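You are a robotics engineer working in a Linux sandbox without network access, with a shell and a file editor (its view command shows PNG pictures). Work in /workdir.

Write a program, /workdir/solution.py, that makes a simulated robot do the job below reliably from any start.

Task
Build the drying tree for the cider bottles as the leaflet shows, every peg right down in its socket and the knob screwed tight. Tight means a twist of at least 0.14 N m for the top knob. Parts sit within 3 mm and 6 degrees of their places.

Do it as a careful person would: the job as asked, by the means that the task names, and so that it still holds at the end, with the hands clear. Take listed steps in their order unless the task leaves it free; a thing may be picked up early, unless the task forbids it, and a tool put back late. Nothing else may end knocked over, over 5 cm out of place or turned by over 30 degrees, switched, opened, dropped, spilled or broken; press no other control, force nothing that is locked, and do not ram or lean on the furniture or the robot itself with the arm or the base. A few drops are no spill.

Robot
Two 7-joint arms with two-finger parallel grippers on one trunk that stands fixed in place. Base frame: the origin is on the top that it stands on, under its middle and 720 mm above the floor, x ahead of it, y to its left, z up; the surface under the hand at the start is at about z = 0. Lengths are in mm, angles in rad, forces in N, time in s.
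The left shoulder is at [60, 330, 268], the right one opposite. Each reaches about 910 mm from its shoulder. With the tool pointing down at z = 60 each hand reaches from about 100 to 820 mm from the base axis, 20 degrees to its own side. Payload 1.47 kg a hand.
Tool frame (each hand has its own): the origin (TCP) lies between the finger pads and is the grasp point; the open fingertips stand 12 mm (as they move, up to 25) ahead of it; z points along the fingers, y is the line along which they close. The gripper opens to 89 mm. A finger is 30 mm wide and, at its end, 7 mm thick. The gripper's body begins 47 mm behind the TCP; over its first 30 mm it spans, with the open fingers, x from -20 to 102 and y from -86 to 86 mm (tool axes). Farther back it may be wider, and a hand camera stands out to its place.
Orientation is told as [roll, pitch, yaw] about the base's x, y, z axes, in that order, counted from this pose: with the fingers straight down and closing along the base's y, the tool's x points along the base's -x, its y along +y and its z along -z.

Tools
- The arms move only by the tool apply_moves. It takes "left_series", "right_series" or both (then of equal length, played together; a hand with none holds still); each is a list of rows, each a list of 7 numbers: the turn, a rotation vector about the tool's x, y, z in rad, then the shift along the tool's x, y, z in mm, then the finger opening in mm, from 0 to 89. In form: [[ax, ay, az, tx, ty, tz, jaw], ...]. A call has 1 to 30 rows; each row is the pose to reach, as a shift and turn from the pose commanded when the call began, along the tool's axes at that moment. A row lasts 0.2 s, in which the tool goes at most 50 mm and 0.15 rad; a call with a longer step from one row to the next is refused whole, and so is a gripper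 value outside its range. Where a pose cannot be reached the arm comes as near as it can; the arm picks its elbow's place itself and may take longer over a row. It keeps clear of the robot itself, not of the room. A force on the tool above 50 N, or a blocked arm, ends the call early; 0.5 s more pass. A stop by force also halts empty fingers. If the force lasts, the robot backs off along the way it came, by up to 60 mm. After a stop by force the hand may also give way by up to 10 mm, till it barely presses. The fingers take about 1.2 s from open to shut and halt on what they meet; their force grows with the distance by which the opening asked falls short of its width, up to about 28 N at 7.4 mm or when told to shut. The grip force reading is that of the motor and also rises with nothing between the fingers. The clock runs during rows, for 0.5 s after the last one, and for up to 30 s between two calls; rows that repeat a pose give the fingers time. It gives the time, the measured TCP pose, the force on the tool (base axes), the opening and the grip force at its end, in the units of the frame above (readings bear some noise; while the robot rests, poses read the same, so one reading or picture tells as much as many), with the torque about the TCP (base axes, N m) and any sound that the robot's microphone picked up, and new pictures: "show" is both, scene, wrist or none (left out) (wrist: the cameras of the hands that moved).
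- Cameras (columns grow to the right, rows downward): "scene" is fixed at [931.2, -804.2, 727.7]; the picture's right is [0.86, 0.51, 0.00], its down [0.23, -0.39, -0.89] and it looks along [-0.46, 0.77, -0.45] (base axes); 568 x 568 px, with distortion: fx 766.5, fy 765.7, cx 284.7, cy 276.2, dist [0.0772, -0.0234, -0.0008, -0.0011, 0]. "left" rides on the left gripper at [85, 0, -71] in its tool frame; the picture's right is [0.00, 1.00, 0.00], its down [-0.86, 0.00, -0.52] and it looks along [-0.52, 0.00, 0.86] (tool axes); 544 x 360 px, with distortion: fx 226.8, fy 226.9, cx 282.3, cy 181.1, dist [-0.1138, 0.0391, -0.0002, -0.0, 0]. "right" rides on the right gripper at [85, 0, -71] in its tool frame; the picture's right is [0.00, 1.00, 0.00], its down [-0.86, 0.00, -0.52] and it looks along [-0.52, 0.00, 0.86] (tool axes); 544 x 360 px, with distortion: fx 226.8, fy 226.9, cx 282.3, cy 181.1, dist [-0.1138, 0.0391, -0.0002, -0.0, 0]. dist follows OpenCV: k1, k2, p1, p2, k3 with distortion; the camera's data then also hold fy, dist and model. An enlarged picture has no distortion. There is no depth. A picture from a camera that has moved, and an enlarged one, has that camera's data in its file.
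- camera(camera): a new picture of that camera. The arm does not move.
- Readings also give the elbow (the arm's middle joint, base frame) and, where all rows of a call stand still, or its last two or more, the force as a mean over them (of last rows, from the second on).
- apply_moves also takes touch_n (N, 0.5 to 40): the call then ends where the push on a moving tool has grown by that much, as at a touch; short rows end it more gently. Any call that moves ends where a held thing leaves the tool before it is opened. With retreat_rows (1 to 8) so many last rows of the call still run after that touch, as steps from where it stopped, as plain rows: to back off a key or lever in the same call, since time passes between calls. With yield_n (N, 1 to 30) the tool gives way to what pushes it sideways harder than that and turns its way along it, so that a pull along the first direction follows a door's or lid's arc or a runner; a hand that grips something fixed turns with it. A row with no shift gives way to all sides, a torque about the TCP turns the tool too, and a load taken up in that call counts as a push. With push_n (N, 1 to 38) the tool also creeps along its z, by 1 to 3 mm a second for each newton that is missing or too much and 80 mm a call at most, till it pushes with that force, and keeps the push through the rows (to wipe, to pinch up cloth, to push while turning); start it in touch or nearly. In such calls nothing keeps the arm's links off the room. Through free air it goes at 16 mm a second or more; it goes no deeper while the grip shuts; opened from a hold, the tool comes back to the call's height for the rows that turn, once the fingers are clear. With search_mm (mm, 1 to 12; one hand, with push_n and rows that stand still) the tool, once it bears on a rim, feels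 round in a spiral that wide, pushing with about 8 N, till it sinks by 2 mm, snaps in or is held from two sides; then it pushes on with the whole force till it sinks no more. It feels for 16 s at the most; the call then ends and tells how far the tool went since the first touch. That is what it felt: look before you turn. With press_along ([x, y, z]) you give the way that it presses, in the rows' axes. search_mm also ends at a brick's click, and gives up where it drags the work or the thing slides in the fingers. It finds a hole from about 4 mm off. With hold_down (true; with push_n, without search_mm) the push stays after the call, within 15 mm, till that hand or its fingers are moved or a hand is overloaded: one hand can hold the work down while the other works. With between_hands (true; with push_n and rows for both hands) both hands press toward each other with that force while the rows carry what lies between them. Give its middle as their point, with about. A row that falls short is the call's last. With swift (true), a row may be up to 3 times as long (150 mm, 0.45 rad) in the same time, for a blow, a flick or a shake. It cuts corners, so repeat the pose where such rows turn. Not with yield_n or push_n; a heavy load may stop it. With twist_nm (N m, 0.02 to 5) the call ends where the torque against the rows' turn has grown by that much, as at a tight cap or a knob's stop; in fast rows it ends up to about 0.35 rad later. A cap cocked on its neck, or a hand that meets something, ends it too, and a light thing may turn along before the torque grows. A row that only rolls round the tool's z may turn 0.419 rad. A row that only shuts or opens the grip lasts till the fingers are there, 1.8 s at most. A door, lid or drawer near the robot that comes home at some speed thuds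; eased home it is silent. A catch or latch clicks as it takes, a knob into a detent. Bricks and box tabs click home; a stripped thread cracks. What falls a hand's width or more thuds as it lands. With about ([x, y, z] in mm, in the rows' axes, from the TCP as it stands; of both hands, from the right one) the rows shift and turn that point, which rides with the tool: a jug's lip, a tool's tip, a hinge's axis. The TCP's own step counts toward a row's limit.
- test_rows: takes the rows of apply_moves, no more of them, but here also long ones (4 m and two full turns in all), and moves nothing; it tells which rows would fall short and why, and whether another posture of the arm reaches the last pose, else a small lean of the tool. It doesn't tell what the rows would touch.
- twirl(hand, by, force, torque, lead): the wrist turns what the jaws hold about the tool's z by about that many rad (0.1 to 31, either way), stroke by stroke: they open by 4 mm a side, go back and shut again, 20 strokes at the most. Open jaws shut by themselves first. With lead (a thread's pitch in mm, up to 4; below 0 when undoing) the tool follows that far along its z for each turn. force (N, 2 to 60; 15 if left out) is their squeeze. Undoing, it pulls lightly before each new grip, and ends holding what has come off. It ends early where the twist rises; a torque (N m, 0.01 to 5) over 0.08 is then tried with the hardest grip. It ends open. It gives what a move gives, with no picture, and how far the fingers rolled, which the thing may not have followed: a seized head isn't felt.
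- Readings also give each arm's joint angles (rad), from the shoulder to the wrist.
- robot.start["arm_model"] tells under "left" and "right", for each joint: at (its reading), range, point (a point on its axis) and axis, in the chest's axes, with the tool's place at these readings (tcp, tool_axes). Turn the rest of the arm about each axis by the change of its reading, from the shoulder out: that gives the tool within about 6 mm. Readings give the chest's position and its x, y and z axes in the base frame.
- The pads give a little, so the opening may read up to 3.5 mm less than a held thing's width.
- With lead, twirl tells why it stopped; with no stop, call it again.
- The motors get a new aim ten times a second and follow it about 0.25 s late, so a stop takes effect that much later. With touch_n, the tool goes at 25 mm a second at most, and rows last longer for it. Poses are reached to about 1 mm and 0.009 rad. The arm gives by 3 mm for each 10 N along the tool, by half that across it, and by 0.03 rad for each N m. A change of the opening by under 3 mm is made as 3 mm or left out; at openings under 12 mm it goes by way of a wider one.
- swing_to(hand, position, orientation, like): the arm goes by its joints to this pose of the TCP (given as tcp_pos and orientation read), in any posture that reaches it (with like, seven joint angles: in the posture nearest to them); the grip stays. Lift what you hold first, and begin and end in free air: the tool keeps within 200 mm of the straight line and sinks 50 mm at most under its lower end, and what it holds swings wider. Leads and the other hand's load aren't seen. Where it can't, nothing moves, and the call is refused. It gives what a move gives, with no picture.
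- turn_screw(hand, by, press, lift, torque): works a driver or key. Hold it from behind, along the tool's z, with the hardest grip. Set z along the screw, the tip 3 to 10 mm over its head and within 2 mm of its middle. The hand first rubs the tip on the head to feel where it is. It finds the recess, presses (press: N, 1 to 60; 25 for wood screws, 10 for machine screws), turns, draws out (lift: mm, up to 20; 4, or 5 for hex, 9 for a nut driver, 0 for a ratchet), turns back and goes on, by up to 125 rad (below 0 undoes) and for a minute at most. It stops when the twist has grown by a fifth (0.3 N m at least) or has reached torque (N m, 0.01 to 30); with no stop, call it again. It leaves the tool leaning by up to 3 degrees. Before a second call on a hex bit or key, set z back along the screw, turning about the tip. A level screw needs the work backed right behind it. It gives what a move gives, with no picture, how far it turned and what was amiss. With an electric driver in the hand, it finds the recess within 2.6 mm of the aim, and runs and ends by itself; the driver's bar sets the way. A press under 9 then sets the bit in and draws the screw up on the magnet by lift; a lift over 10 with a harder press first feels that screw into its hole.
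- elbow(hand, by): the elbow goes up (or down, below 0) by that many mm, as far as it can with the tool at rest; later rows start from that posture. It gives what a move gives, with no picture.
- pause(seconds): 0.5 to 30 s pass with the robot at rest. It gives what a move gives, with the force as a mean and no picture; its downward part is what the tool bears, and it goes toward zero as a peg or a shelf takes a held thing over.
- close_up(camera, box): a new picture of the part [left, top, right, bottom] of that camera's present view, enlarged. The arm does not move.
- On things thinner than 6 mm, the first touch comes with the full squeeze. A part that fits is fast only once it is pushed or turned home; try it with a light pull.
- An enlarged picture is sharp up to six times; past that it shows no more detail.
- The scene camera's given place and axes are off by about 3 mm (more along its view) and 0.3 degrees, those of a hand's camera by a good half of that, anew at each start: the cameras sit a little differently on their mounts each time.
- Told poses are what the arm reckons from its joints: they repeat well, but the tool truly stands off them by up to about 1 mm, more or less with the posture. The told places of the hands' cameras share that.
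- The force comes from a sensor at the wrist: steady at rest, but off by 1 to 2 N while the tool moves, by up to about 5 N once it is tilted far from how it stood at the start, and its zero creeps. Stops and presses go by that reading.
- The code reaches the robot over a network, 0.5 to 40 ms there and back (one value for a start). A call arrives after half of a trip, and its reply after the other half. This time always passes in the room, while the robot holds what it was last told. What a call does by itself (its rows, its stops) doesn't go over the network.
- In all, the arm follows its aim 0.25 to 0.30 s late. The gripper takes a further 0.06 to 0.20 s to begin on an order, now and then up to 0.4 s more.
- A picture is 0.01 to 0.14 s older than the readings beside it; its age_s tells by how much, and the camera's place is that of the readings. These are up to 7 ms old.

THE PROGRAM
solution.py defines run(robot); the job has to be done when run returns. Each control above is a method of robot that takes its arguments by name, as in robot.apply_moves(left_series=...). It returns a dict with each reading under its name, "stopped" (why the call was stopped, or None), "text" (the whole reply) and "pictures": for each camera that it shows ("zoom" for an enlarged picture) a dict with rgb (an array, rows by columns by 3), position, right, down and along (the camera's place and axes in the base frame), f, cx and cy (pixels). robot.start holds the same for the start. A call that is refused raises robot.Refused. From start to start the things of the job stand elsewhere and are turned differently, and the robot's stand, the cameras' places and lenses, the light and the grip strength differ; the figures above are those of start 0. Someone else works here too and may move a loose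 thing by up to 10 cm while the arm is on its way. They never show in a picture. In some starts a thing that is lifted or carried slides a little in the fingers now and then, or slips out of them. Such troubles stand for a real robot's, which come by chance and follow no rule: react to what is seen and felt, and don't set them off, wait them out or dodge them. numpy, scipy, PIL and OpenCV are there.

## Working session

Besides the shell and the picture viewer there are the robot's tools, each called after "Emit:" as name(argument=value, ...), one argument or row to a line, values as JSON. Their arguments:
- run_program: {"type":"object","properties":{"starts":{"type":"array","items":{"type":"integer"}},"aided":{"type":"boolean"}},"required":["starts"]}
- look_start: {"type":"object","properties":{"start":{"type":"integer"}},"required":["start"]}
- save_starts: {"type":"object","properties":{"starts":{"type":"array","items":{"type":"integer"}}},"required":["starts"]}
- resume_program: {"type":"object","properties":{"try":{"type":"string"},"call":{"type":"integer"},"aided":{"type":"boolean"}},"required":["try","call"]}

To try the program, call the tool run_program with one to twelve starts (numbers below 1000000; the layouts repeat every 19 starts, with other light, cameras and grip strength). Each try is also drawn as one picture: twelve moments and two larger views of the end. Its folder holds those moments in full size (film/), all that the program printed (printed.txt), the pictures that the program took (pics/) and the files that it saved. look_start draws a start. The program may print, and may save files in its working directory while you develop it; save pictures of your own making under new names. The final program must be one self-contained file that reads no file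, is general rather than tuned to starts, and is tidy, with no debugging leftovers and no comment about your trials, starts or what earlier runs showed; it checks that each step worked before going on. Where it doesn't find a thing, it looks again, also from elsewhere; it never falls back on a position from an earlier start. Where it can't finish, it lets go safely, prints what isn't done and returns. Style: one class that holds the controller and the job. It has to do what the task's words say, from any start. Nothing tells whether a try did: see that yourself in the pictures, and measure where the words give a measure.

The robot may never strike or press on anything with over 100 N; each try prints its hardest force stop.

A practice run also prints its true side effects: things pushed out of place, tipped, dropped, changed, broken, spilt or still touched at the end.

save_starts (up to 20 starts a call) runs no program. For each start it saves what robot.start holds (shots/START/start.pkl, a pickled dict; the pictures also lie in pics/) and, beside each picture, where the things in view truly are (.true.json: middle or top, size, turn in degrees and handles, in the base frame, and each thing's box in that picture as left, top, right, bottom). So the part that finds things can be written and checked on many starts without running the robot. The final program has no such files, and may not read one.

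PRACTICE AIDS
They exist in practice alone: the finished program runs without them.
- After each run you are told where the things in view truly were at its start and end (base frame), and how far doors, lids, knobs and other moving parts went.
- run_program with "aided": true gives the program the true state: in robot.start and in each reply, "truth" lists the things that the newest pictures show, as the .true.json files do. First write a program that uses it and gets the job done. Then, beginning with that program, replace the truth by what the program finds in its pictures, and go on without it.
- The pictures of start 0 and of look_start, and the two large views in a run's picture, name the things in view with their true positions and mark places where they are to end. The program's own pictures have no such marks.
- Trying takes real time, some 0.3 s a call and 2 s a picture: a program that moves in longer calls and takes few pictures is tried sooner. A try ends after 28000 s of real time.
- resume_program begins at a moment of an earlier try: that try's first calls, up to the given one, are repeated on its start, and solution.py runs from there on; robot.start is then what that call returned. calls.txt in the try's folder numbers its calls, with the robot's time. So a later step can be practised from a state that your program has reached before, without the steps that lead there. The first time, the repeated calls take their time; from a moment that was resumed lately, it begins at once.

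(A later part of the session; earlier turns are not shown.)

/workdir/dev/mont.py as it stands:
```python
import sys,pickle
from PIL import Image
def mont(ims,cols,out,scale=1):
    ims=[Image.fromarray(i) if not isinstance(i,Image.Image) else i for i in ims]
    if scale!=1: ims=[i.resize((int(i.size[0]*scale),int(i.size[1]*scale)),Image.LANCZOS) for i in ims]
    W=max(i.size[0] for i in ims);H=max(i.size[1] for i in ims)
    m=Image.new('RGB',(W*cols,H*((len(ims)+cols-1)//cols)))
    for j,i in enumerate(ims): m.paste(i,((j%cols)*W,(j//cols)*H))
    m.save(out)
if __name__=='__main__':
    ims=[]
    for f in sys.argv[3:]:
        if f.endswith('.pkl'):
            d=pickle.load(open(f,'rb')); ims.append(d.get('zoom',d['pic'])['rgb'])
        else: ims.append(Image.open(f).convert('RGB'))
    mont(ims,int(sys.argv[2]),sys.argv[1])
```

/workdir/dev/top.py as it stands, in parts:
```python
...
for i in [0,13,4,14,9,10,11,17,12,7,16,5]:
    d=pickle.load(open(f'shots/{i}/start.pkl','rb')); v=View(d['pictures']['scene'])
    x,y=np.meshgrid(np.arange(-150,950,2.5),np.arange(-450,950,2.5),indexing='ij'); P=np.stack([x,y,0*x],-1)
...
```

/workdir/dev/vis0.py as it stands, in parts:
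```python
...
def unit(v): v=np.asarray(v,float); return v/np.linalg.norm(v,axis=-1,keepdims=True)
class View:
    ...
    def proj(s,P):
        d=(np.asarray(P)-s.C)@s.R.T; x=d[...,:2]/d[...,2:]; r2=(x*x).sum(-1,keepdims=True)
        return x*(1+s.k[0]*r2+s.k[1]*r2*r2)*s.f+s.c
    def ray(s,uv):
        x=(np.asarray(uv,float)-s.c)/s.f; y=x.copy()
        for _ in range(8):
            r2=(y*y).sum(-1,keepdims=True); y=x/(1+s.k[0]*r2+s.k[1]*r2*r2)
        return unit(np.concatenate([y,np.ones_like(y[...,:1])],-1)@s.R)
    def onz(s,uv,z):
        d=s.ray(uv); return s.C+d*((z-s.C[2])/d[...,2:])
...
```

Emit:
run_program(
  starts=[18],
  aided=true,
)

```text
start 18: the program ran to its end; ended at 14 s after 24 calls; force stops 0; side effects: none; picture: runs/005_start18/film.png
truly, at the start (base frame, mm): drip dish middle [428.0, 28.0, 35.0], turned -11.0 degrees; red tier middle [273.0, -261.0, 68.0], turned 43.0 degrees; green tier middle [654.0, 158.0, 63.0], turned -124.0 degrees; bottle peg middle [106.0, -169.0, 66.0], turned 37.0 degrees; bottle peg middle [147.0, -138.0, 66.0], turned 37.0 degrees; bottle peg middle [189.0, -107.0, 66.0], turned 37.0 degrees; bottle peg middle [75.0, -128.0, 66.0], turned 37.0 degrees; bottle peg middle [116.0, -96.0, 66.0], turned 37.0 degrees; bottle peg middle [158.0, -65.0, 66.0], turned 37.0 degrees; bottle peg middle [471.0, 326.0, 66.0], turned 40.0 degrees; bottle peg middle [510.0, 360.0, 66.0], turned 40.0 degrees; bottle peg middle [550.0, 393.0, 66.0], turned 40.0 degrees; bottle peg middle [437.0, 366.0, 66.0], turned 40.0 degrees; bottle peg middle [477.0, 399.0, 66.0], turned 40.0 degrees; bottle peg middle [516.0, 433.0, 66.0], turned 40.0 degrees; top knob middle [673.0, 349.0, 18.0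], turned 73.0 degrees
truly, at the end (base frame, mm): drip dish middle [428.0, 28.0, 35.0], turned -11.0 degrees; red tier middle [273.0, -261.0, 68.0], turned 43.0 degrees; green tier middle [654.0, 158.0, 63.0], turned -124.0 degrees; bottle peg middle [106.0, -169.0, 66.0], turned 37.0 degrees; bottle peg middle [147.0, -138.0, 66.0], turned 37.0 degrees; bottle peg middle [189.0, -107.0, 66.0], turned 37.0 degrees; bottle peg middle [75.0, -128.0, 66.0], turned 37.0 degrees; bottle peg middle [116.0, -96.0, 66.0], turned 37.0 degrees; bottle peg middle [158.0, -65.0, 66.0], turned 37.0 degrees; bottle peg middle [471.0, 326.0, 66.0], turned 40.0 degrees; bottle peg middle [510.0, 360.0, 66.0], turned 40.0 degrees; bottle peg middle [550.0, 393.0, 66.0], turned 40.0 degrees; bottle peg middle [437.0, 366.0, 66.0], turned 40.0 degrees; bottle peg middle [477.0, 399.0, 66.0], turned 40.0 degrees; bottle peg middle [516.0, 433.0, 66.0], turned 40.0 degrees; top knob middle [673.0, 349.0, 18.0], turned 73.0 degrees
, cx and cy of its own (568, 568, 3)
g_w [np.float64(129.91263947615073), 0, np.float64(467.18521006477727), np.float64(275.3442922815131)] 1.69 times; it has an f, cx and cy of its own (568, 568, 3)
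{'stopped': None, 'text': 'every row is in reach', 'every row is in reach': '', 'truth': [{'name': 'drip dish', 'centre': [428.0, 28.0, 35.0], 'size': [248.0, 248.0, 70.0], 'yaw': -11.0, 'tilt': 0, 'foot_top_z': [0.0, 70.0]}, {'name': 'red tier', 'centre': [273.0, -261.0, 68.0], 'size': [108.0, 96.0, 135.0], 'yaw': 43.0, 'tilt': 0, 'foot_top_z': [0.0, 135.0]}, {'name': 'green tier', 'centre': [654.0, 158.0, 63.0], 'size': [108.0, 96.0, 125.0], 'yaw': -124.0, 'tilt': 0, 'foot_top_z': [0.0, 125.0]}, {'name': 'bottle peg', 'centre': [106.0, -169.0, 66.0], 'size': [12.0, 12.0, 120.0], 'yaw': 37.0, 'tilt': 0, 'foot_top_z': [6.0, 126.0]}, {'name': 'bottle peg', 'centre': [147.0, -138.0, 66.0], 'size': [12.0, 12.0, 120.0], 'yaw': 37.0, 'tilt': 0, 'foot_top_z': [6.0, 126.0]}, {'name': 'bottle peg', 'centre': [189.0, -107.0, 66.0], 'size': [12.0, 12.0, 120.0], 'yaw': 37.0, 'tilt': 0, 'foot_top_z': [6.0, 126.0]}, {'name': 'bottle peg', 'centre': [75.0, -128.0, 66.0], 'size': [12.0, 12.0, 120.0], 'yaw': 37.0, 'tilt': 0, 'foot_top_z': [6.0, 126.0]}, {'name': 'bottle peg', 'centre': [116.0, -96.0, 66.0], 'size': [12.0, 12.0, 120.0], 'yaw': 37.0, 'tilt': 0, 'foot_top_z': [6.0, 126.0]}, {'name': 'bottle peg', 'centre': [158.0, -65.0, 66.0], 'size': [12.0, 12.0, 120.0], 'yaw': 37.0, 'tilt': 0, 'foot_top_z': [6.0, 126.0]}, {'name': 'bottle peg', 'centre': [471.0, 326.0, 66.0], 'size': [12.0, 12.0, 120.0], 'yaw': 40.0, 'tilt': 0, 'foot_top_z': [6.0, 126.0]}, {'name': 'bottle peg', 'centre': [510.0, 360.0, 66.0], 'size': [12.0, 12.0, 120.0], 'yaw': 40.0, 'tilt': 0, 'foot_top_z': [6.0, 126.0]}, {'name': 'bottle peg', 'centre': [550.0, 393.0, 66.0], 'size': [12.0, 12.0, 120.0], 'yaw': 40.0, 'tilt': 0, 'foot_top_z': [6.0, 126.0]}, {'name': 'bottle peg', 'centre': [437.0, 366.0, 66.0], 'size':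 [12.0, 12.0, 120.0], 'yaw': 40.0, 'tilt': 0, 'foot_top_z': [6.0, 126.0]}, {'name': 'bottle peg', 'centre': [477.0, 399.0, 66.0], 'size': [12.0, 12.0, 120.0], 'yaw': 40.0, 'tilt': 0, 'foot_top_z': [6.0, 126.0]}, {'name': 'bottle peg', 'centre': [516.0, 433.0, 66.0], 'size': [12.0, 12.0, 120.0], 'yaw': 40.0, 'tilt': 0, 'foot_top_z': [6.0, 126.0]}, {'name': 'top knob', 'centre': [673.0, 349.0, 18.0], 'size': [38.0, 38.0, 36.0], 'yaw': 73.0, 'tilt': 0, 'foot_top_z': [0.0, 36.0]}], 'pictures': {}}
```

```bash
cd /workdir/runs/005_start18; head -22 printed.txt | cut -c1-200; grep "^dt" printed.txt; head -5 calls.txt | cut -c1-250; ls film; cat > ../../dev/grid.py <<'E'
import sys; sys.path.insert(0,'/workdir/dev')
from vis0 import *
from mont import mont
R0=np.diag([-1.,1,-1])
ims=[]
for n,ax in (('g_a89',1),('g_a30',1),('g_a12',1),('g_b12',0),('g_w',0)):
    d=pickle.load(open(n+'.pkl','rb')); v=View(d['zoom']); p=np.array(d['st']['right_tcp_pos']); R=Rot.from_euler('xyz',d['st']['right_orientation']).as_matrix()@R0
    s=0.4 if n!='g_w' else 0.7
    z,a=np.meshgrid(np.arange(550)*s-(180 if n!='g_w' else 345),(np.arange(600)-300)*s,indexing='ij'); P=p+a[...,None]*R[:,ax]+z[...,None]*R[:,2]
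    u=v.proj(P).astype(np.float32); im=cv2.remap(v.rgb,u[...,0],u[...,1],cv2.INTER_LINEAR); im=(255*(im/255)**0.6).astype(np.uint8)
    for k in range(-340,60,20): 
        y=int((k-z[0,0])/s); cv2.line(im,(0,y),(600,y),(255,0,0) if k==0 else (0,160,255),1); cv2.putText(im,str(k),(0,y),0,.4,(255,255,0),1)
    for k in range(-200,200,20): 
        x=int(k/s+300); cv2.line(im,(x,0),(x,550),(255,0,0) if k==0 else (0,160,255),1); cv2.putText(im,str(k),(x,545),0,.35,(255,255,0),1)
    ims.append(im)
ims.append(pickle.load(open('w12.pkl','rb'))['pic']['rgb'])
mont(ims,3,'/workdir/tmp/a.png')
E
python3 ../../dev/grid.py
```

```text
-1.5610677209127162
t: 3.5
left_tcp_pos: [455.7, 450.1, 272.8]
left_orientation: [0.0, 0.0, 0.0]
left_contact_force: [0.0, 0.0, 0.1]
left_moment: [0.01, 0.0, 0.0]
left_grip_width: 88.8
left_grasp_force: 0.0
left_joint angles: [-0.815, -0.241, 0.473, 2.135, 0.117, 1.225, 2.747]
left_elbow: [60.9, 296.0, 564.1]
right_tcp_pos: [380.2, -130.2, 269.7]
right_orientation: [0.0, 0.004, -1.564]
right_contact_force: [0.1, 0.1, 0.1]
right_moment: [0.0, 0.01, 0.0]
right_grip_width: 88.8
right_grasp_force: 0.0
right_joint angles: [-0.168, -0.424, 0.62, 2.251, 0.257, 1.251, -1.25]
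right_elbow: [-16.1, -286.1, 553.2]
chest position: [-0.1, -0.0, 267.9]
chest axes: [[1.0, 0.0, 0.0], [0.0, 1.0, 0.0], [0.0, 0.0, 1.0]]
dt 2.3 [-0.62 -0.08  0.52 -0.01  0.22  0.04  1.37]
g_a89 [np.float64(205.89593097957746), np.float64(86.8405875394667), np.float64(390.2196589770597), np.float64(271.1643155369489)] 3.07 times; it has an f, cx and cy of its own (568, 568, 3)
dt 2.3 [-0.62 -0.08  0.52 -0.01  0.22  0.04  1.37]
dt 2.3000000000000007 [ 1.04  0.06 -0.89  0.01 -0.35 -0.03 -1.26]
1 1.2 s apply_moves
2 3.5 s swing_to
3 5.5 s apply_moves
4 5.5 s camera
5 5.5 s close_up
00_0s.png
01_5s.png
02_5s.png
03_5s.png
04_8s.png
05_10s.png
06_10s.png
07_12s.png
08_14s.png
09_14s.png
10_14s.png
11_14s.png
```

View /workdir/tmp/a.png

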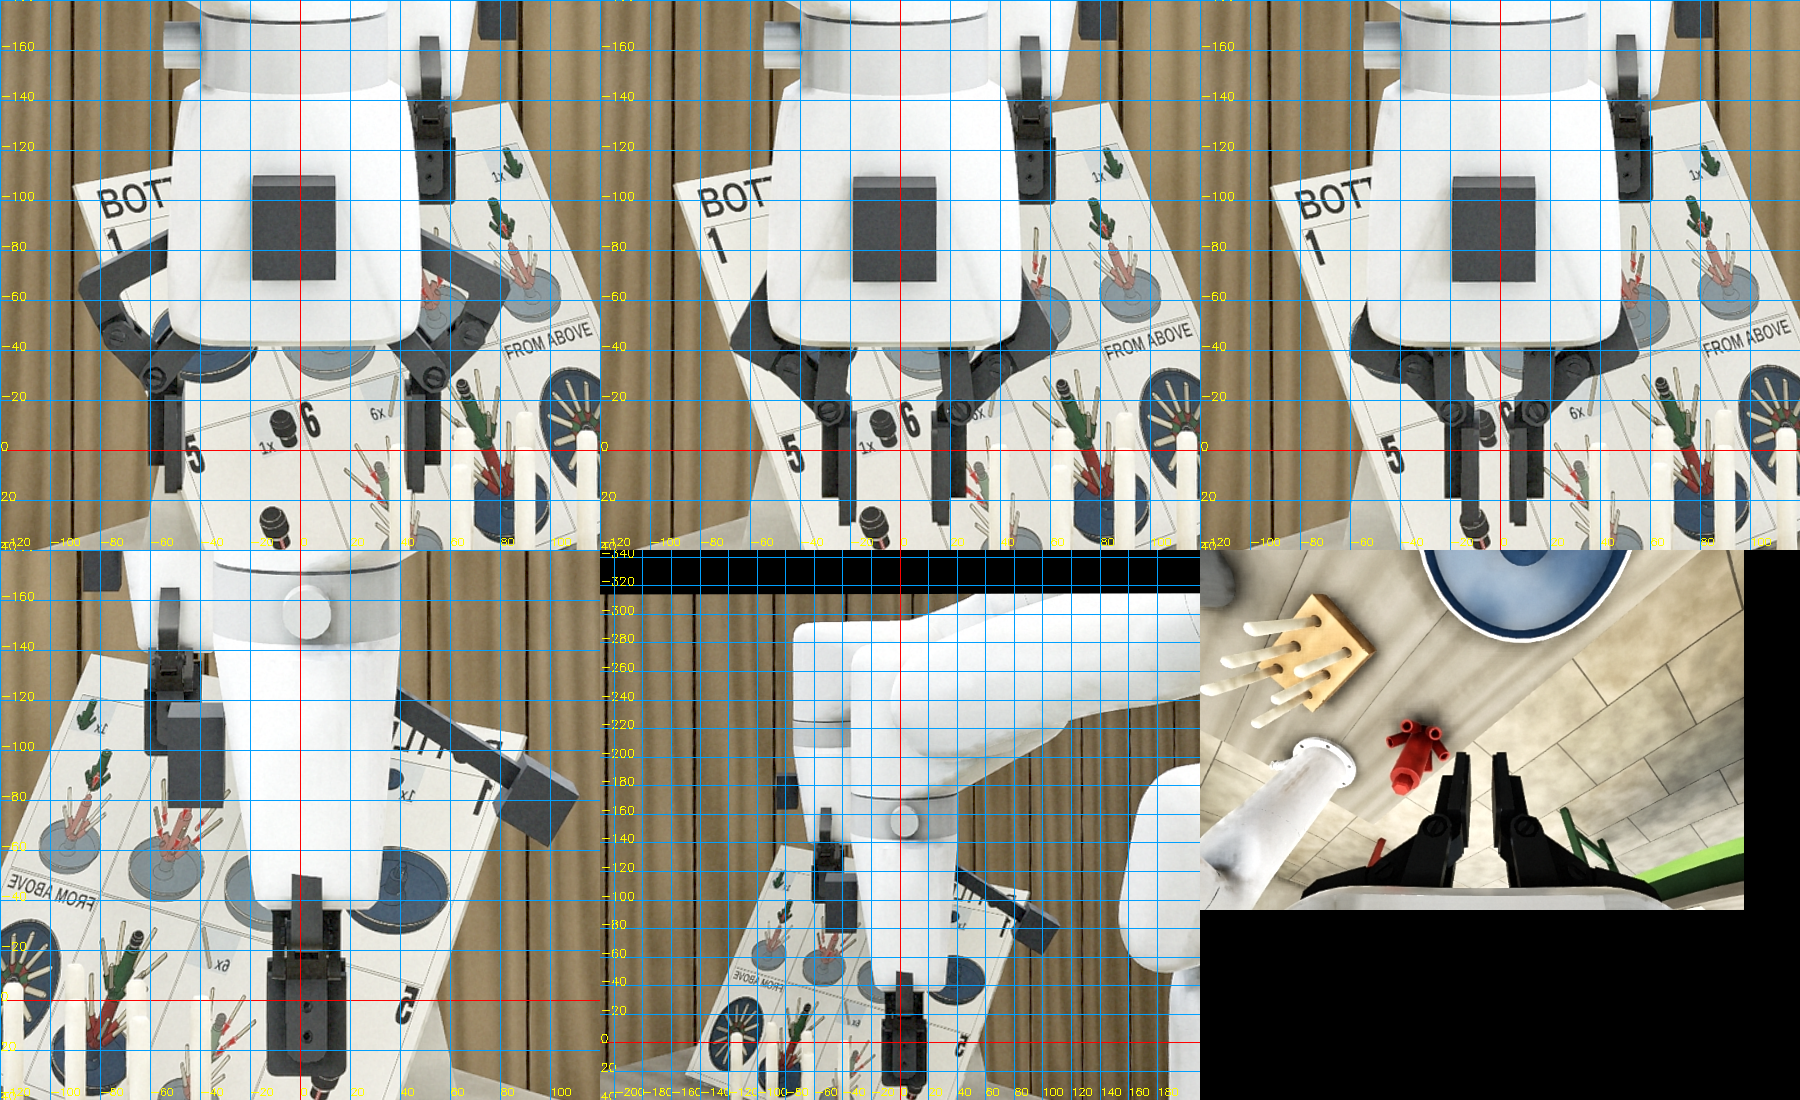

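```bash
cd /workdir
cat > dev/pole.py <<'E'
import sys; sys.path.insert(0,'/workdir/dev')
from vis0 import *
from mont import mont
ims=[]
for i,ax in((1,0),(9,1),(0,0)):
    d=pickle.load(open(f'shots/{i}/start.pkl','rb')); v=View(d['pictures']['scene'])
    z,a=np.meshgrid(1100-np.arange(560)*2.,(np.arange(300)-150)*2.,indexing='ij'); P=np.stack([a*(ax==0),a*(ax==1),z],-1)
    u=v.proj(P).astype(np.float32); im=cv2.remap(v.rgb,u[...,0],u[...,1],cv2.INTER_LINEAR); im=(255*(im/255)**0.6).astype(np.uint8)
    for k in range(0,1100,100): y=int((1100-k)/2); cv2.line(im,(0,y),(300,y),(0,160,255),1); cv2.putText(im,str(k),(0,y),0,.4,(255,255,0),1)
    for k in range(-300,300,100): x=int(k/2+150); cv2.line(im,(x,0),(x,560),(255,0,0) if k==0 else (0,160,255),1)
    ims.append(im)
mont(ims,3,'tmp/a.png')
# leaflet corners, start 8 and 13
for i,c in((8,[(1234-1136,141),(1375-1136,117),(1436-1136,243),(1320-1136,308)]),(9,[(386,738-568),(565,762-568),(519,909-568),(346,850-568)]),(13,[(899-568,93),(1116-568,99),(1072-568,218),(892-568,211)]),(5,[(1200-1136,646-568),(1355-1136,608-568),(1413-1136,741-568),(1292-1136,822-568)])):
    d=pickle.load(open(f'shots/{i}/start.pkl','rb')); v=View(d['pictures']['scene'])
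    a,b=v.onz(c[3],0),v.onz(c[2],0); e=unit(b-a); r=v.ray(c[0]); t=((a-v.C)@e)/(r@e); T=v.C+r*t
    print(i,a.round(),b.round(),np.linalg.norm(b-a).round(),T.round(),np.linalg.norm((T-a)[:2]).round(),np.degrees(np.arctan2(e[1],e[0])))
E
python3 dev/pole.py
```

```text
8 [285. 335.   0.] [586. 616.   0.] 411.0 [178. 450. 264.] 156.0 42.968854940795886
9 [338. 339.   0.] [598. 660.   0.] 413.0 [206. 446. 259.] 170.0 50.988219421014875
13 [ 99. 407.   0.] [ 68. 828.   0.] 421.0 [-118.  391.  156.] 218.0 94.27415683632131
5 [309. 383.   0.] [622. 669.   0.] 425.0 [213. 488. 268.] 142.0 42.36350186589936
```

View /workdir/tmp/a.png

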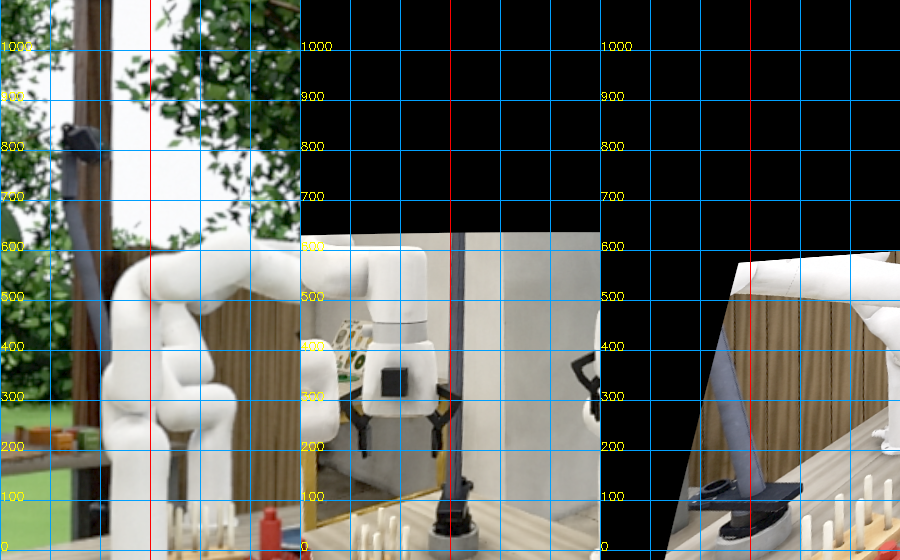

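```bash
cd /workdir; mkdir -p src; cat > src/a_head.py <<'E'
"""Builds the bottle drying tree: red tier, six pegs, green tier, knob, six more pegs.

Lengths are in mm and angles in rad. A pose is a 4 x 4 matrix in the base frame.
"""
import cv2
import numpy as np
from scipy.spatial.transform import Rotation

HANDS = ("left", "right")
X, Y, Z = np.eye(3)
DOWN = np.diag([-1.0, 1.0, -1.0])  # tool axes at orientation [0, 0, 0]

# The parts.
DISH_R, HUB_TOP, HEX_H = 124.0, 50.0, 20.0
TRUNK_R, TIER_H, STUD_H = 21.0, 115.0, 10.0
SOCKET_TILT, MOUTH_R, MOUTH_Z, SOCKET_DEPTH = np.radians(35), 45.8, 45.1, 30.0
PEG_R, PEG_L, PEG_FOOT, PEG_PITCH, BLOCK_TOP = 6.0, 120.0, 6.0, 52.0, 30.0
KNOB_R, KNOB_H = 19.0, 36.0

# The hand as balls (x, y, z, radius) in the tool frame, without the fingers.
HAND_BALLS = [(0, y, z, r) for y in (-22, 22) for z, r in ((-72, 32), (-115, 40))] + [
    (92, 0, -82, 26), (58, 0, -108, 16), (-42, 0, -98, 27), (0, 0, -165, 52), (0, 0, -235, 50)]
# The robot's own mast and its clamp as capsules (end, end, radius).
MAST = [((0, 10, 100), (-165, 10, 700), 30), ((-165, 10, 700), (-150, 10, 830), 45),
        ((-110, 5, 105), (80, 5, 105), 28), ((0, 0, 0), (0, 0, 50), 58)]


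def unit(v):
    v = np.asarray(v, float)
    return v / np.maximum(np.linalg.norm(v, axis=-1, keepdims=True), 1e-12)


def turn(rotvec):
    return Rotation.from_rotvec(rotvec).as_matrix()


def frame(at=(0, 0, 0), axes=np.eye(3)):
    pose = np.eye(4)
    pose[:3, :3], pose[:3, 3] = axes, at
    return pose


def upright(at, yaw):
    return frame(at, turn(Z * yaw))


def place(pose, points):
    return np.asarray(points, float) @ pose[:3, :3].T + pose[:3, 3]


def inverse(pose):
    return frame(-pose[:3, :3].T @ pose[:3, 3], pose[:3, :3].T)


def shifted(pose, by):
    """The pose shifted along the base's axes."""
    return frame(pose[:3, 3] + by, pose[:3, :3])


def ahead(pose, mm):
    """The pose shifted along its own z."""
    return pose @ frame(Z * mm)


def wrap(angle, period=2 * np.pi):
    return (angle + period / 2) % period - period / 2


def yaw_of(pose):
    return np.arctan2(pose[1, 0], pose[0, 0])


def tilt_of(pose):
    return np.arccos(np.clip(pose[2, 2], -1, 1))


def gap_to_capsules(points, capsules):
    """Distance of each point from the nearest of the capsules (end, end, radius)."""
    a, b, r = (np.array(column, float) for column in zip(*capsules))
    flat, along = points.reshape(-1, 3), b - a
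    length2 = (along ** 2).sum(1) + 1e-9
    reach = flat @ along.T - (a * along).sum(1)
    t = np.clip(reach / length2, 0, 1)
    to_a = (flat ** 2).sum(1)[:, None] - 2 * flat @ a.T + (a ** 2).sum(1)
    gaps = np.sqrt(np.maximum(to_a - 2 * t * reach + t * t * length2, 0)) - r
    return gaps.min(1).reshape(points.shape[:-1])


def socket_frame(tier, k):
    """Pose of the mouth of a tier's socket k: z points into it and x up toward the trunk."""
    return tier @ upright((0, 0, 0), k * np.pi / 3) @ frame(
        (MOUTH_R, 0, MOUTH_Z), turn(Y * SOCKET_TILT) @ DOWN)
E
cat > src/c_kin.py <<'E'

    # ------------------------------------------------------------------ arm model

    def read_arm(self, hand):
        """Joint axes and a hull of balls for one arm, in the base frame at its first readings."""
        model = self.robot.start["arm_model"][hand]
        chest = frame(self.state["chest position"], np.array(self.state["chest axes"]).T)
        point, axis = place(chest, model["point"]), unit(np.array(model["axis"]) @ chest[:3, :3].T)
        tool = chest @ frame(model["tcp"], Rotation.from_matrix(np.array(model["tool_axes"]).T).as_matrix())
        shoulder, elbow, wrist = point[0], point[3], point[5]
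        bend = wrist + axis[4] * ((elbow - wrist) @ axis[4])
        chains = [(0, shoulder * (1, 1, 0), shoulder - 60 * Z, 55, 4),
                  (1, shoulder - 35 * axis[1], shoulder + 35 * axis[1], 66, 2),
                  (3, (2 * shoulder + point[2]) / 3, point[2], 62, 3),
                  (3, elbow - 30 * axis[3], elbow + 30 * axis[3], 60, 2),
                  (4, bend, (bend + 3 * wrist) / 4, 54, 5),
                  (5, wrist - 22 * axis[5], wrist + 22 * axis[5], 52, 2)]
        balls = [(link, p, r) for link, a, b, r, n in chains for p in np.linspace(a, b, n)]
        return dict(at=np.array(model["at"]), limits=np.array(model["range"]), point=point, axis=axis,
                    tool=tool, link=np.array([b[0] for b in balls]),
                    centre=np.array([b[1] for b in balls]), radius=np.array([b[2] for b in balls], float))

    def links(self, hand, joints):
        """For n postures: how each link has moved from the model's posture, n x 8 x 4 x 4."""
        arm = self.arms[hand]
        angles = np.atleast_2d(joints) - arm["at"]
        moved = np.tile(np.eye(4), (len(angles), 8, 1, 1))
        for i in range(7):
            step = np.tile(np.eye(4), (len(angles), 1, 1))
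            step[:, :3, :3] = turn(angles[:, i, None] * arm["axis"][i])
            step[:, :3, 3] = arm["point"][i] - step[:, :3, :3] @ arm["point"][i]
            moved[:, i + 1] = moved[:, i] @ step
        return moved

    def tool_at(self, hand, joints):
        return self.links(hand, joints)[:, 7] @ self.arms[hand]["tool"]

    def solve(self, hand, poses, joints, rounds=25):
        """Postures near the given ones that reach the poses, and which of them do."""
        arm, joints = self.arms[hand], np.array(joints, float)
        for _ in range(rounds):
            moved = self.links(hand, joints)
            tool = moved[:, 7] @ arm["tool"]
            spin = Rotation.from_matrix(poses[:, :3, :3] @ tool[:, :3, :3].transpose(0, 2, 1)).as_rotvec()
            miss = np.hstack([(poses[:, :3, 3] - tool[:, :3, 3]) / 300, spin])
            axis = np.einsum("nkij,kj->nki", moved[:, :7, :3, :3], arm["axis"])
            point = np.einsum("nkij,kj->nki", moved[:, :7, :3, :3], arm["point"]) + moved[:, :7, :3, 3]
            jacobian = np.concatenate([np.cross(axis, tool[:, None, :3, 3] - point) / 300, axis], 2)
            inner = jacobian.transpose(0, 2, 1) @ jacobian + 2e-3 * np.eye(6)
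            step = (jacobian @ np.linalg.solve(inner, miss[..., None]))[..., 0]
            joints += step / np.maximum(1, np.abs(step).max(1, keepdims=True) / 0.5)
            joints[:, :6] = np.clip(joints[:, :6], *arm["limits"][:6].T)
        return joints, np.linalg.norm(miss, axis=1) < 3e-3

    def hull(self, hand, joints, jaw, load=()):
        """Centres (n x m x 3) and radii of the balls round the arm, the hand and its load."""
        arm, moved = self.arms[hand], self.links(hand, joints)
        fingers = [ball for side in (-1, 1) for ball in (
            (0, side * (46 + 0.3 * jaw), -35 - 0.3 * jaw, 15), (0, side * (16 + jaw / 2), -22, 18),
            (-8, side * (6 + jaw / 2), 14 - jaw / 8, 12), (8, side * (6 + jaw / 2), 14 - jaw / 8, 12))]
        carried = np.array(HAND_BALLS + fingers + list(load), float)
        link = np.r_[arm["link"], np.full(len(carried), 7)]
        centre = np.vstack([arm["centre"], place(arm["tool"], carried[:, :3])])
        return (np.einsum("nkij,kj->nki", moved[:, link, :3, :3], centre) + moved[:, link, :3, 3],
                np.r_[arm["radius"], carried[:, 3]])

    def clearance(self, hand, joints, jaw, load=(), working=False, alone=False):
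        """Least room round the arm in each posture. At work the fingers may touch the parts."""
        centre, radius = self.hull(hand, joints, jaw, load)
        link = self.arms[hand]["link"]
        first_hand = len(link)
        inner, outer = np.flatnonzero(link <= 1), np.flatnonzero(link == 3)[1]
        robot = list(MAST)
        for other in set(HANDS) - {hand}:
            places, radii = self.hull(other, self.joints(other), self.jaw[other])
            robot += [(p, p, r) for p, r in zip(places[0], radii)][:len(inner) if alone else None]
        gap = gap_to_capsules(centre[:, outer:], robot) - radius[outer:]
        room = gap.min(1)
        for i in [*inner, outer - 1, outer]:
            own = np.linalg.norm(centre[:, first_hand - 2:] - centre[:, i, None], axis=2)
            room = np.minimum(room, (own - radius[first_hand - 2:] - radius[i]).min(1))
        last = first_hand + len(HAND_BALLS) if working else len(radius)
        centre, radius = centre[:, outer:last], radius[outer:last]
        gap = np.minimum(gap_to_capsules(centre, self.obstacles()), self.room_over_table(centre))
        return np.minimum(room, (gap - radius).min(1))

    def room_over_table(self, points):
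        """Room above the table. Away from the parts, where the leaflet may lean, it counts as filled."""
        height = points[..., 2]
        ground = self.clear_ground()
        aside = gap_to_capsules(points * (1, 1, 0), ground) if ground else np.full_like(height, 1e3)
        return np.minimum(height, np.maximum(height - 280, 0.5 * height - 0.87 * aside + 25))

    def strain(self, hand, joints):
        """Cost of postures: near a limit, with a straight wrist or elbow, or with the elbow swung out."""
        arm = self.arms[hand]
        spare = np.minimum(joints - arm["limits"][:, 0], arm["limits"][:, 1] - joints)
        cost = (np.maximum(0, 0.6 - spare) ** 2).sum(1) * 12 + 1e3 * (spare.min(1) < 0.1)
        cost += 12 * np.maximum(0, 0.6 - joints[:, 5]) ** 2 + 12 * np.maximum(0, 0.8 - joints[:, 3]) ** 2
        return cost + 0.4 * joints[:, 2] ** 2 + 0.3 * joints[:, 4] ** 2 + 0.05 * joints[:, 6] ** 2

    def postures(self, hand, courses, jaw, load=(), alone=False):
        """Best posture at the start of each course (a few poses passed in turn), and its cost."""
        arm, courses = self.arms[hand], np.array(courses)
        swivels = (-0.9, -0.4, 0, 0.4, 0.9)
        poses = np.repeat(courses, len(swivels), 0)
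        wrist = poses[:, 0, :3, 3] - 240 * poses[:, 0, :3, 2] - arm["point"][0]
        bearing, side = np.arctan2(wrist[:, 1], wrist[:, 0]), np.sign(arm["axis"][0, 2])
        swivel = np.tile(swivels, len(courses))
        joints = np.tile([0, 0, 0, 1.7, 0, 1.3, 0], (len(poses), 1))
        joints[:, 0], joints[:, 2] = side * (bearing + swivel), -side * swivel
        joints[:, 6] = wrap(side * (bearing - np.arctan2(poses[:, 0, 1, 0], poses[:, 0, 0, 0])))
        cost = np.zeros(len(poses))
        for i in range(poses.shape[1]):
            joints, reached = self.solve(hand, poses[:, i], joints, 10 if i else 25)
            if i == 0:
                joints[:, 6] = wrap(joints[:, 6])
                first = joints.copy()
            room = self.clearance(hand, joints, jaw, load, i > 0, alone)
            cost = np.maximum(cost, self.strain(hand, joints) + (np.maximum(0, 40 - room) / 16) ** 2
                              + 1e3 * (~reached | (room < 4)))
        best = np.arange(len(courses)) * len(swivels) + cost.reshape(-1, len(swivels)).argmin(1)
        return first[best], cost[best]
E
cat > dev/reach.py <<'E'
import pickle,json,time,sys
src=open('src/a_head.py').read()+"\nclass J:\n"+open('src/c_kin.py').read()
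exec(src)
np.set_printoptions(suppress=True,precision=1,linewidth=200)
class Rb: pass
def mk(i):
    j=J(); j.robot=Rb(); j.robot.start=j.state=pickle.load(open(f'shots/{i}/start.pkl','rb')); j.arms={h:j.read_arm(h) for h in HANDS}; j.jaw=dict(left=89,right=89)
    j.joints=lambda h: np.array(j.state[h+'_joint angles'])
    return j,json.load(open(f'shots/{i}/pics/000_scene.true.json'))['things']
for i in range(19):
    j,T=mk(i); t={x['name']:np.array(x['centre']) for x in T}; pegs=[np.array(x['centre'])*(1,1,0) for x in T if x['name']=='bottle peg']
    D=t['drip dish']*(1,1,0)
    j.clear_ground=lambda:[(D,D,130)]+[(D,p,60) for p in pegs+[t[n]*(1,1,0) for n in('red tier','green tier','top knob')]]
    obs=[(p,p+120*Z,6) for p in pegs]; j.obstacles=lambda:obs+extra
    t0=time.time(); print('layout',i,D)
    for z in (50,165):
        extra=[(D,D+Z*(165 if z==50 else 300),21)]
        for h in HANDS:
            out=[]
            C=[]
            for az in range(12):
                S=socket_frame(upright(D+Z*z,az*np.pi/6),0)
                for r in range(12):
                    P=S@upright((0,0,0),r*np.pi/6); C.append([ahead(P,-135),ahead(P,-75)])
            q,c=j.postures(h,C,12,alone=True); print('  ',z,h[0],np.minimum(c.reshape(12,12).min(1),99))
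    extra=[]
    s=''
    for h in HANDS:
        C=[[frame(p+Z*z,turn(Z*r*np.pi/6)@DOWN) for z in(190,111)] for p in pegs for r in range(12)]
        C+=[[frame(t[n]*(1,1,0)+Z*z,turn(Z*r*np.pi/6)@DOWN) for z in zz] for n,zz in(('red tier',(210,100)),('green tier',(210,100)),('top knob',(130,40))) for r in range(12)]
        C+=[[frame(D+Z*z,turn(Z*r*np.pi/6)@DOWN) for z in zz] for zz in((230,150),(350,265),(400,320)) for r in range(12)]
        q,c=j.postures(h,C,30,alone=True); print('   pick',h[0],np.minimum(c.reshape(-1,12).min(1),99))
print(time.time()-t0)
E
python3 dev/reach.py > tmp/reach.txt; grep -A6 -E "layout (0|3|8|10|13|14) " tmp/reach.txt; tail -1 tmp/reach.txt
```

```text
layout 0 [292. 221.   0.]
layout 0 [292. 221.   0.]Traceback (most recent call last):
  File "/workdir/dev/reach.py", line 25, in <module>
    q,c=j.postures(h,C,12,alone=True); print('  ',z,h[0],np.minimum(c.reshape(12,12).min(1),99))
        ~~~~~~~~~~^^^^^^^^^^^^^^^^^^^
  File "<string>", line 213, in postures
  File "<string>", line 163, in clearance
  File "<string>", line 158, in hull
ValueError: operands could not be broadcast together with shapes (720,35,3) (35,720,3) 
```

```bash
cd /workdir; python3 - <<'E'
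s=open('src/c_kin.py').read()
s=s.replace('''        link = np.r_[arm["link"], np.full(len(carried), 7)]
''','''        moved = moved[:, np.r_[arm["link"], np.full(len(carried), 7)]]
''').replace('''moved[:, link, :3, :3], centre) + moved[:, link, :3, 3],''','''moved[..., :3, :3], centre) + moved[..., :3, 3],''')
open('src/c_kin.py','w').write(s)
E
export OMP_NUM_THREADS=1; time python3 dev/reach.py > tmp/reach.txt; grep -A6 -E "layout (0|3|8|10|13|14) " tmp/reach.txt; tail -1 tmp/reach.txt
```

```text
layout 0 [292. 221.   0.]
   50 l [ 0.   0.   0.1  1.1 99.  99.  99.   1.8  0.1  0.   0.   0. ]
   50 r [99.  99.  99.  99.  99.  99.  99.   0.4  4.   1.3  0.2  0.1]
   165 l [ 0.   0.   0.1  0.1 99.  99.   3.3  0.3  0.1  0.   0.   0. ]
   165 r [99.  99.  99.  99.  99.  99.   2.4  0.2  0.6  0.1  0.1  0.1]
   pick l [0.5 0.5 0.5 0.5 0.5 0.6 2.  1.4 0.9 3.4 2.6 1.7 0.  0.  0.1 1.1 0.  0. ]
   pick r [ 1.3  0.6  0.5  1.6  0.8  0.5 99.  99.  99.  99.  99.  99.   0.  99.  99.   0.   0.   0.4]
--
layout 3 [428.  40.   0.]
   50 l [99.   0.1  0.1  0.2  1.4  2.5  0.4  0.2  0.1  0.  99.  99. ]
   50 r [99.  99.  99.  99.   0.1  0.1  0.3  1.7  1.7  0.3  0.1  0.1]
   165 l [99.   0.1  0.1  0.1  0.3  0.6  0.1  0.1  0.1 99.  99.  99. ]
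   165 r [99.  99.  99.  99.   0.1  0.1  0.2  0.2  0.2  0.2  0.1  0.1]
   pick l [ 5.4  1.   1.3 99.   2.   2.5  0.5  0.5  0.5  0.5  0.5  0.5  0.   0.   0.3  0.   0.   0. ]
   pick r [ 5.3  0.5  0.5 99.   0.5  0.5 99.  99.  99.  99.  99.  99.   2.4 99.  99.   0.   0.   0. ]
--
layout 8 [347. 105.   0.]
   50 l [ 0.   0.1  0.1  0.8 99.  99.   2.1  0.2  0.1  0.   0.   0. ]
   50 r [99.  99.  99.  99.   0.1  1.5  0.2  0.8  4.   0.4  0.2  0.1]
   165 l [ 0.   0.   0.1  0.1 99.  99.   0.5  0.1  0.1  0.   0.   0. ]
   165 r [99.  99.  99.  99.  99.   0.1  0.1  0.1  0.4  0.1  0.1  0.1]
   pick l [0.5 0.5 0.5 0.5 0.5 0.5 0.5 0.5 0.5 0.5 0.5 0.5 0.  0.  0.2 0.  0.  0. ]
   pick r [99.   2.7  1.5  2.7  1.8  1.  99.  99.  99.  99.  99.  99.   0.9 99.  99.   0.   0.   0. ]
--
layout 10 [426.  75.   0.]
   50 l [ 0.2  0.1  0.1  0.2  1.6  6.   0.9  0.2  0.1  0.  99.  99. ]
   50 r [99.  99.  99.  99.   0.1  0.1  0.2  1.7  2.5  0.3  0.1  0.1]
   165 l [99.   0.1  0.1  0.1  0.4  1.9  0.2  0.1  0.1  0.1 99.  99. ]
   165 r [99.  99.  99.  99.  99.   0.1  0.2  0.2  0.3  0.2  0.1  0.4]
   pick l [ 0.5  0.5  0.5  4.3  0.7  0.7  0.5  0.5  0.5  0.5  0.5  0.5  0.   0.  99.   0.   0.   0. ]
   pick r [ 2.   1.   0.5  5.   0.8  0.5 99.  99.  99.  99.  99.  99.   0.4 99.  99.   0.   0.   0. ]
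--
layout 13 [257. 291.   0.]
   50 l [ 0.   0.   0.   0.7  6.5 99.  99.  99.   1.1  0.1  0.   0. ]
   50 r [99.  99.  99.  99.  99.  99.  99.  99.   2.2  1.5  0.2  0.1]
   165 l [ 0.   0.   0.   0.1  1.2 99.  99.   2.8  0.1  0.   0.   0. ]
   165 r [99.  99.  99.  99.  99.  99.  99.   1.9  0.5  0.3  0.1  0.1]
   pick l [0.5 0.5 0.7 0.5 0.5 0.8 2.5 1.6 0.8 3.9 2.3 1.2 0.  0.  0.1 2.7 0.8 0.1]
   pick r [ 0.7  0.5  0.5  1.2  0.7  0.5 99.  99.  99.  99.  99.  99.   0.  99.  99.   0.  99.  99. ]
layout 14 [412. 155.   0.]
   50 l [ 0.   0.   0.1  0.2  2.  99.   2.9  0.3  0.1  0.1  0.   0.1]
   50 r [99.  99.  99.  99.  99.   0.1  0.2  1.2  4.2  0.3  0.2  0.1]
   165 l [ 1.7  0.   0.1  0.1  0.5 99.   1.3  0.1  0.1  0.   0.  99. ]
   165 r [99.  99.  99.  99.  99.   0.1  0.1  0.1  0.6  0.1  0.1 99. ]
   pick l [99.   1.6  1.9  3.2  2.8  3.4  0.5  0.5  0.5  0.5  0.5  0.5  0.   0.  99.   0.   0.   0. ]
   pick r [99.   0.5  0.5  1.5  0.5  0.5 99.  99.  99.  99.  99.  99.   1.8 99.  99.   0.   0.   0.5]
0.9545552730560303
real	0m23.189s
user	0m22.113s
sys	0m1.049s
```

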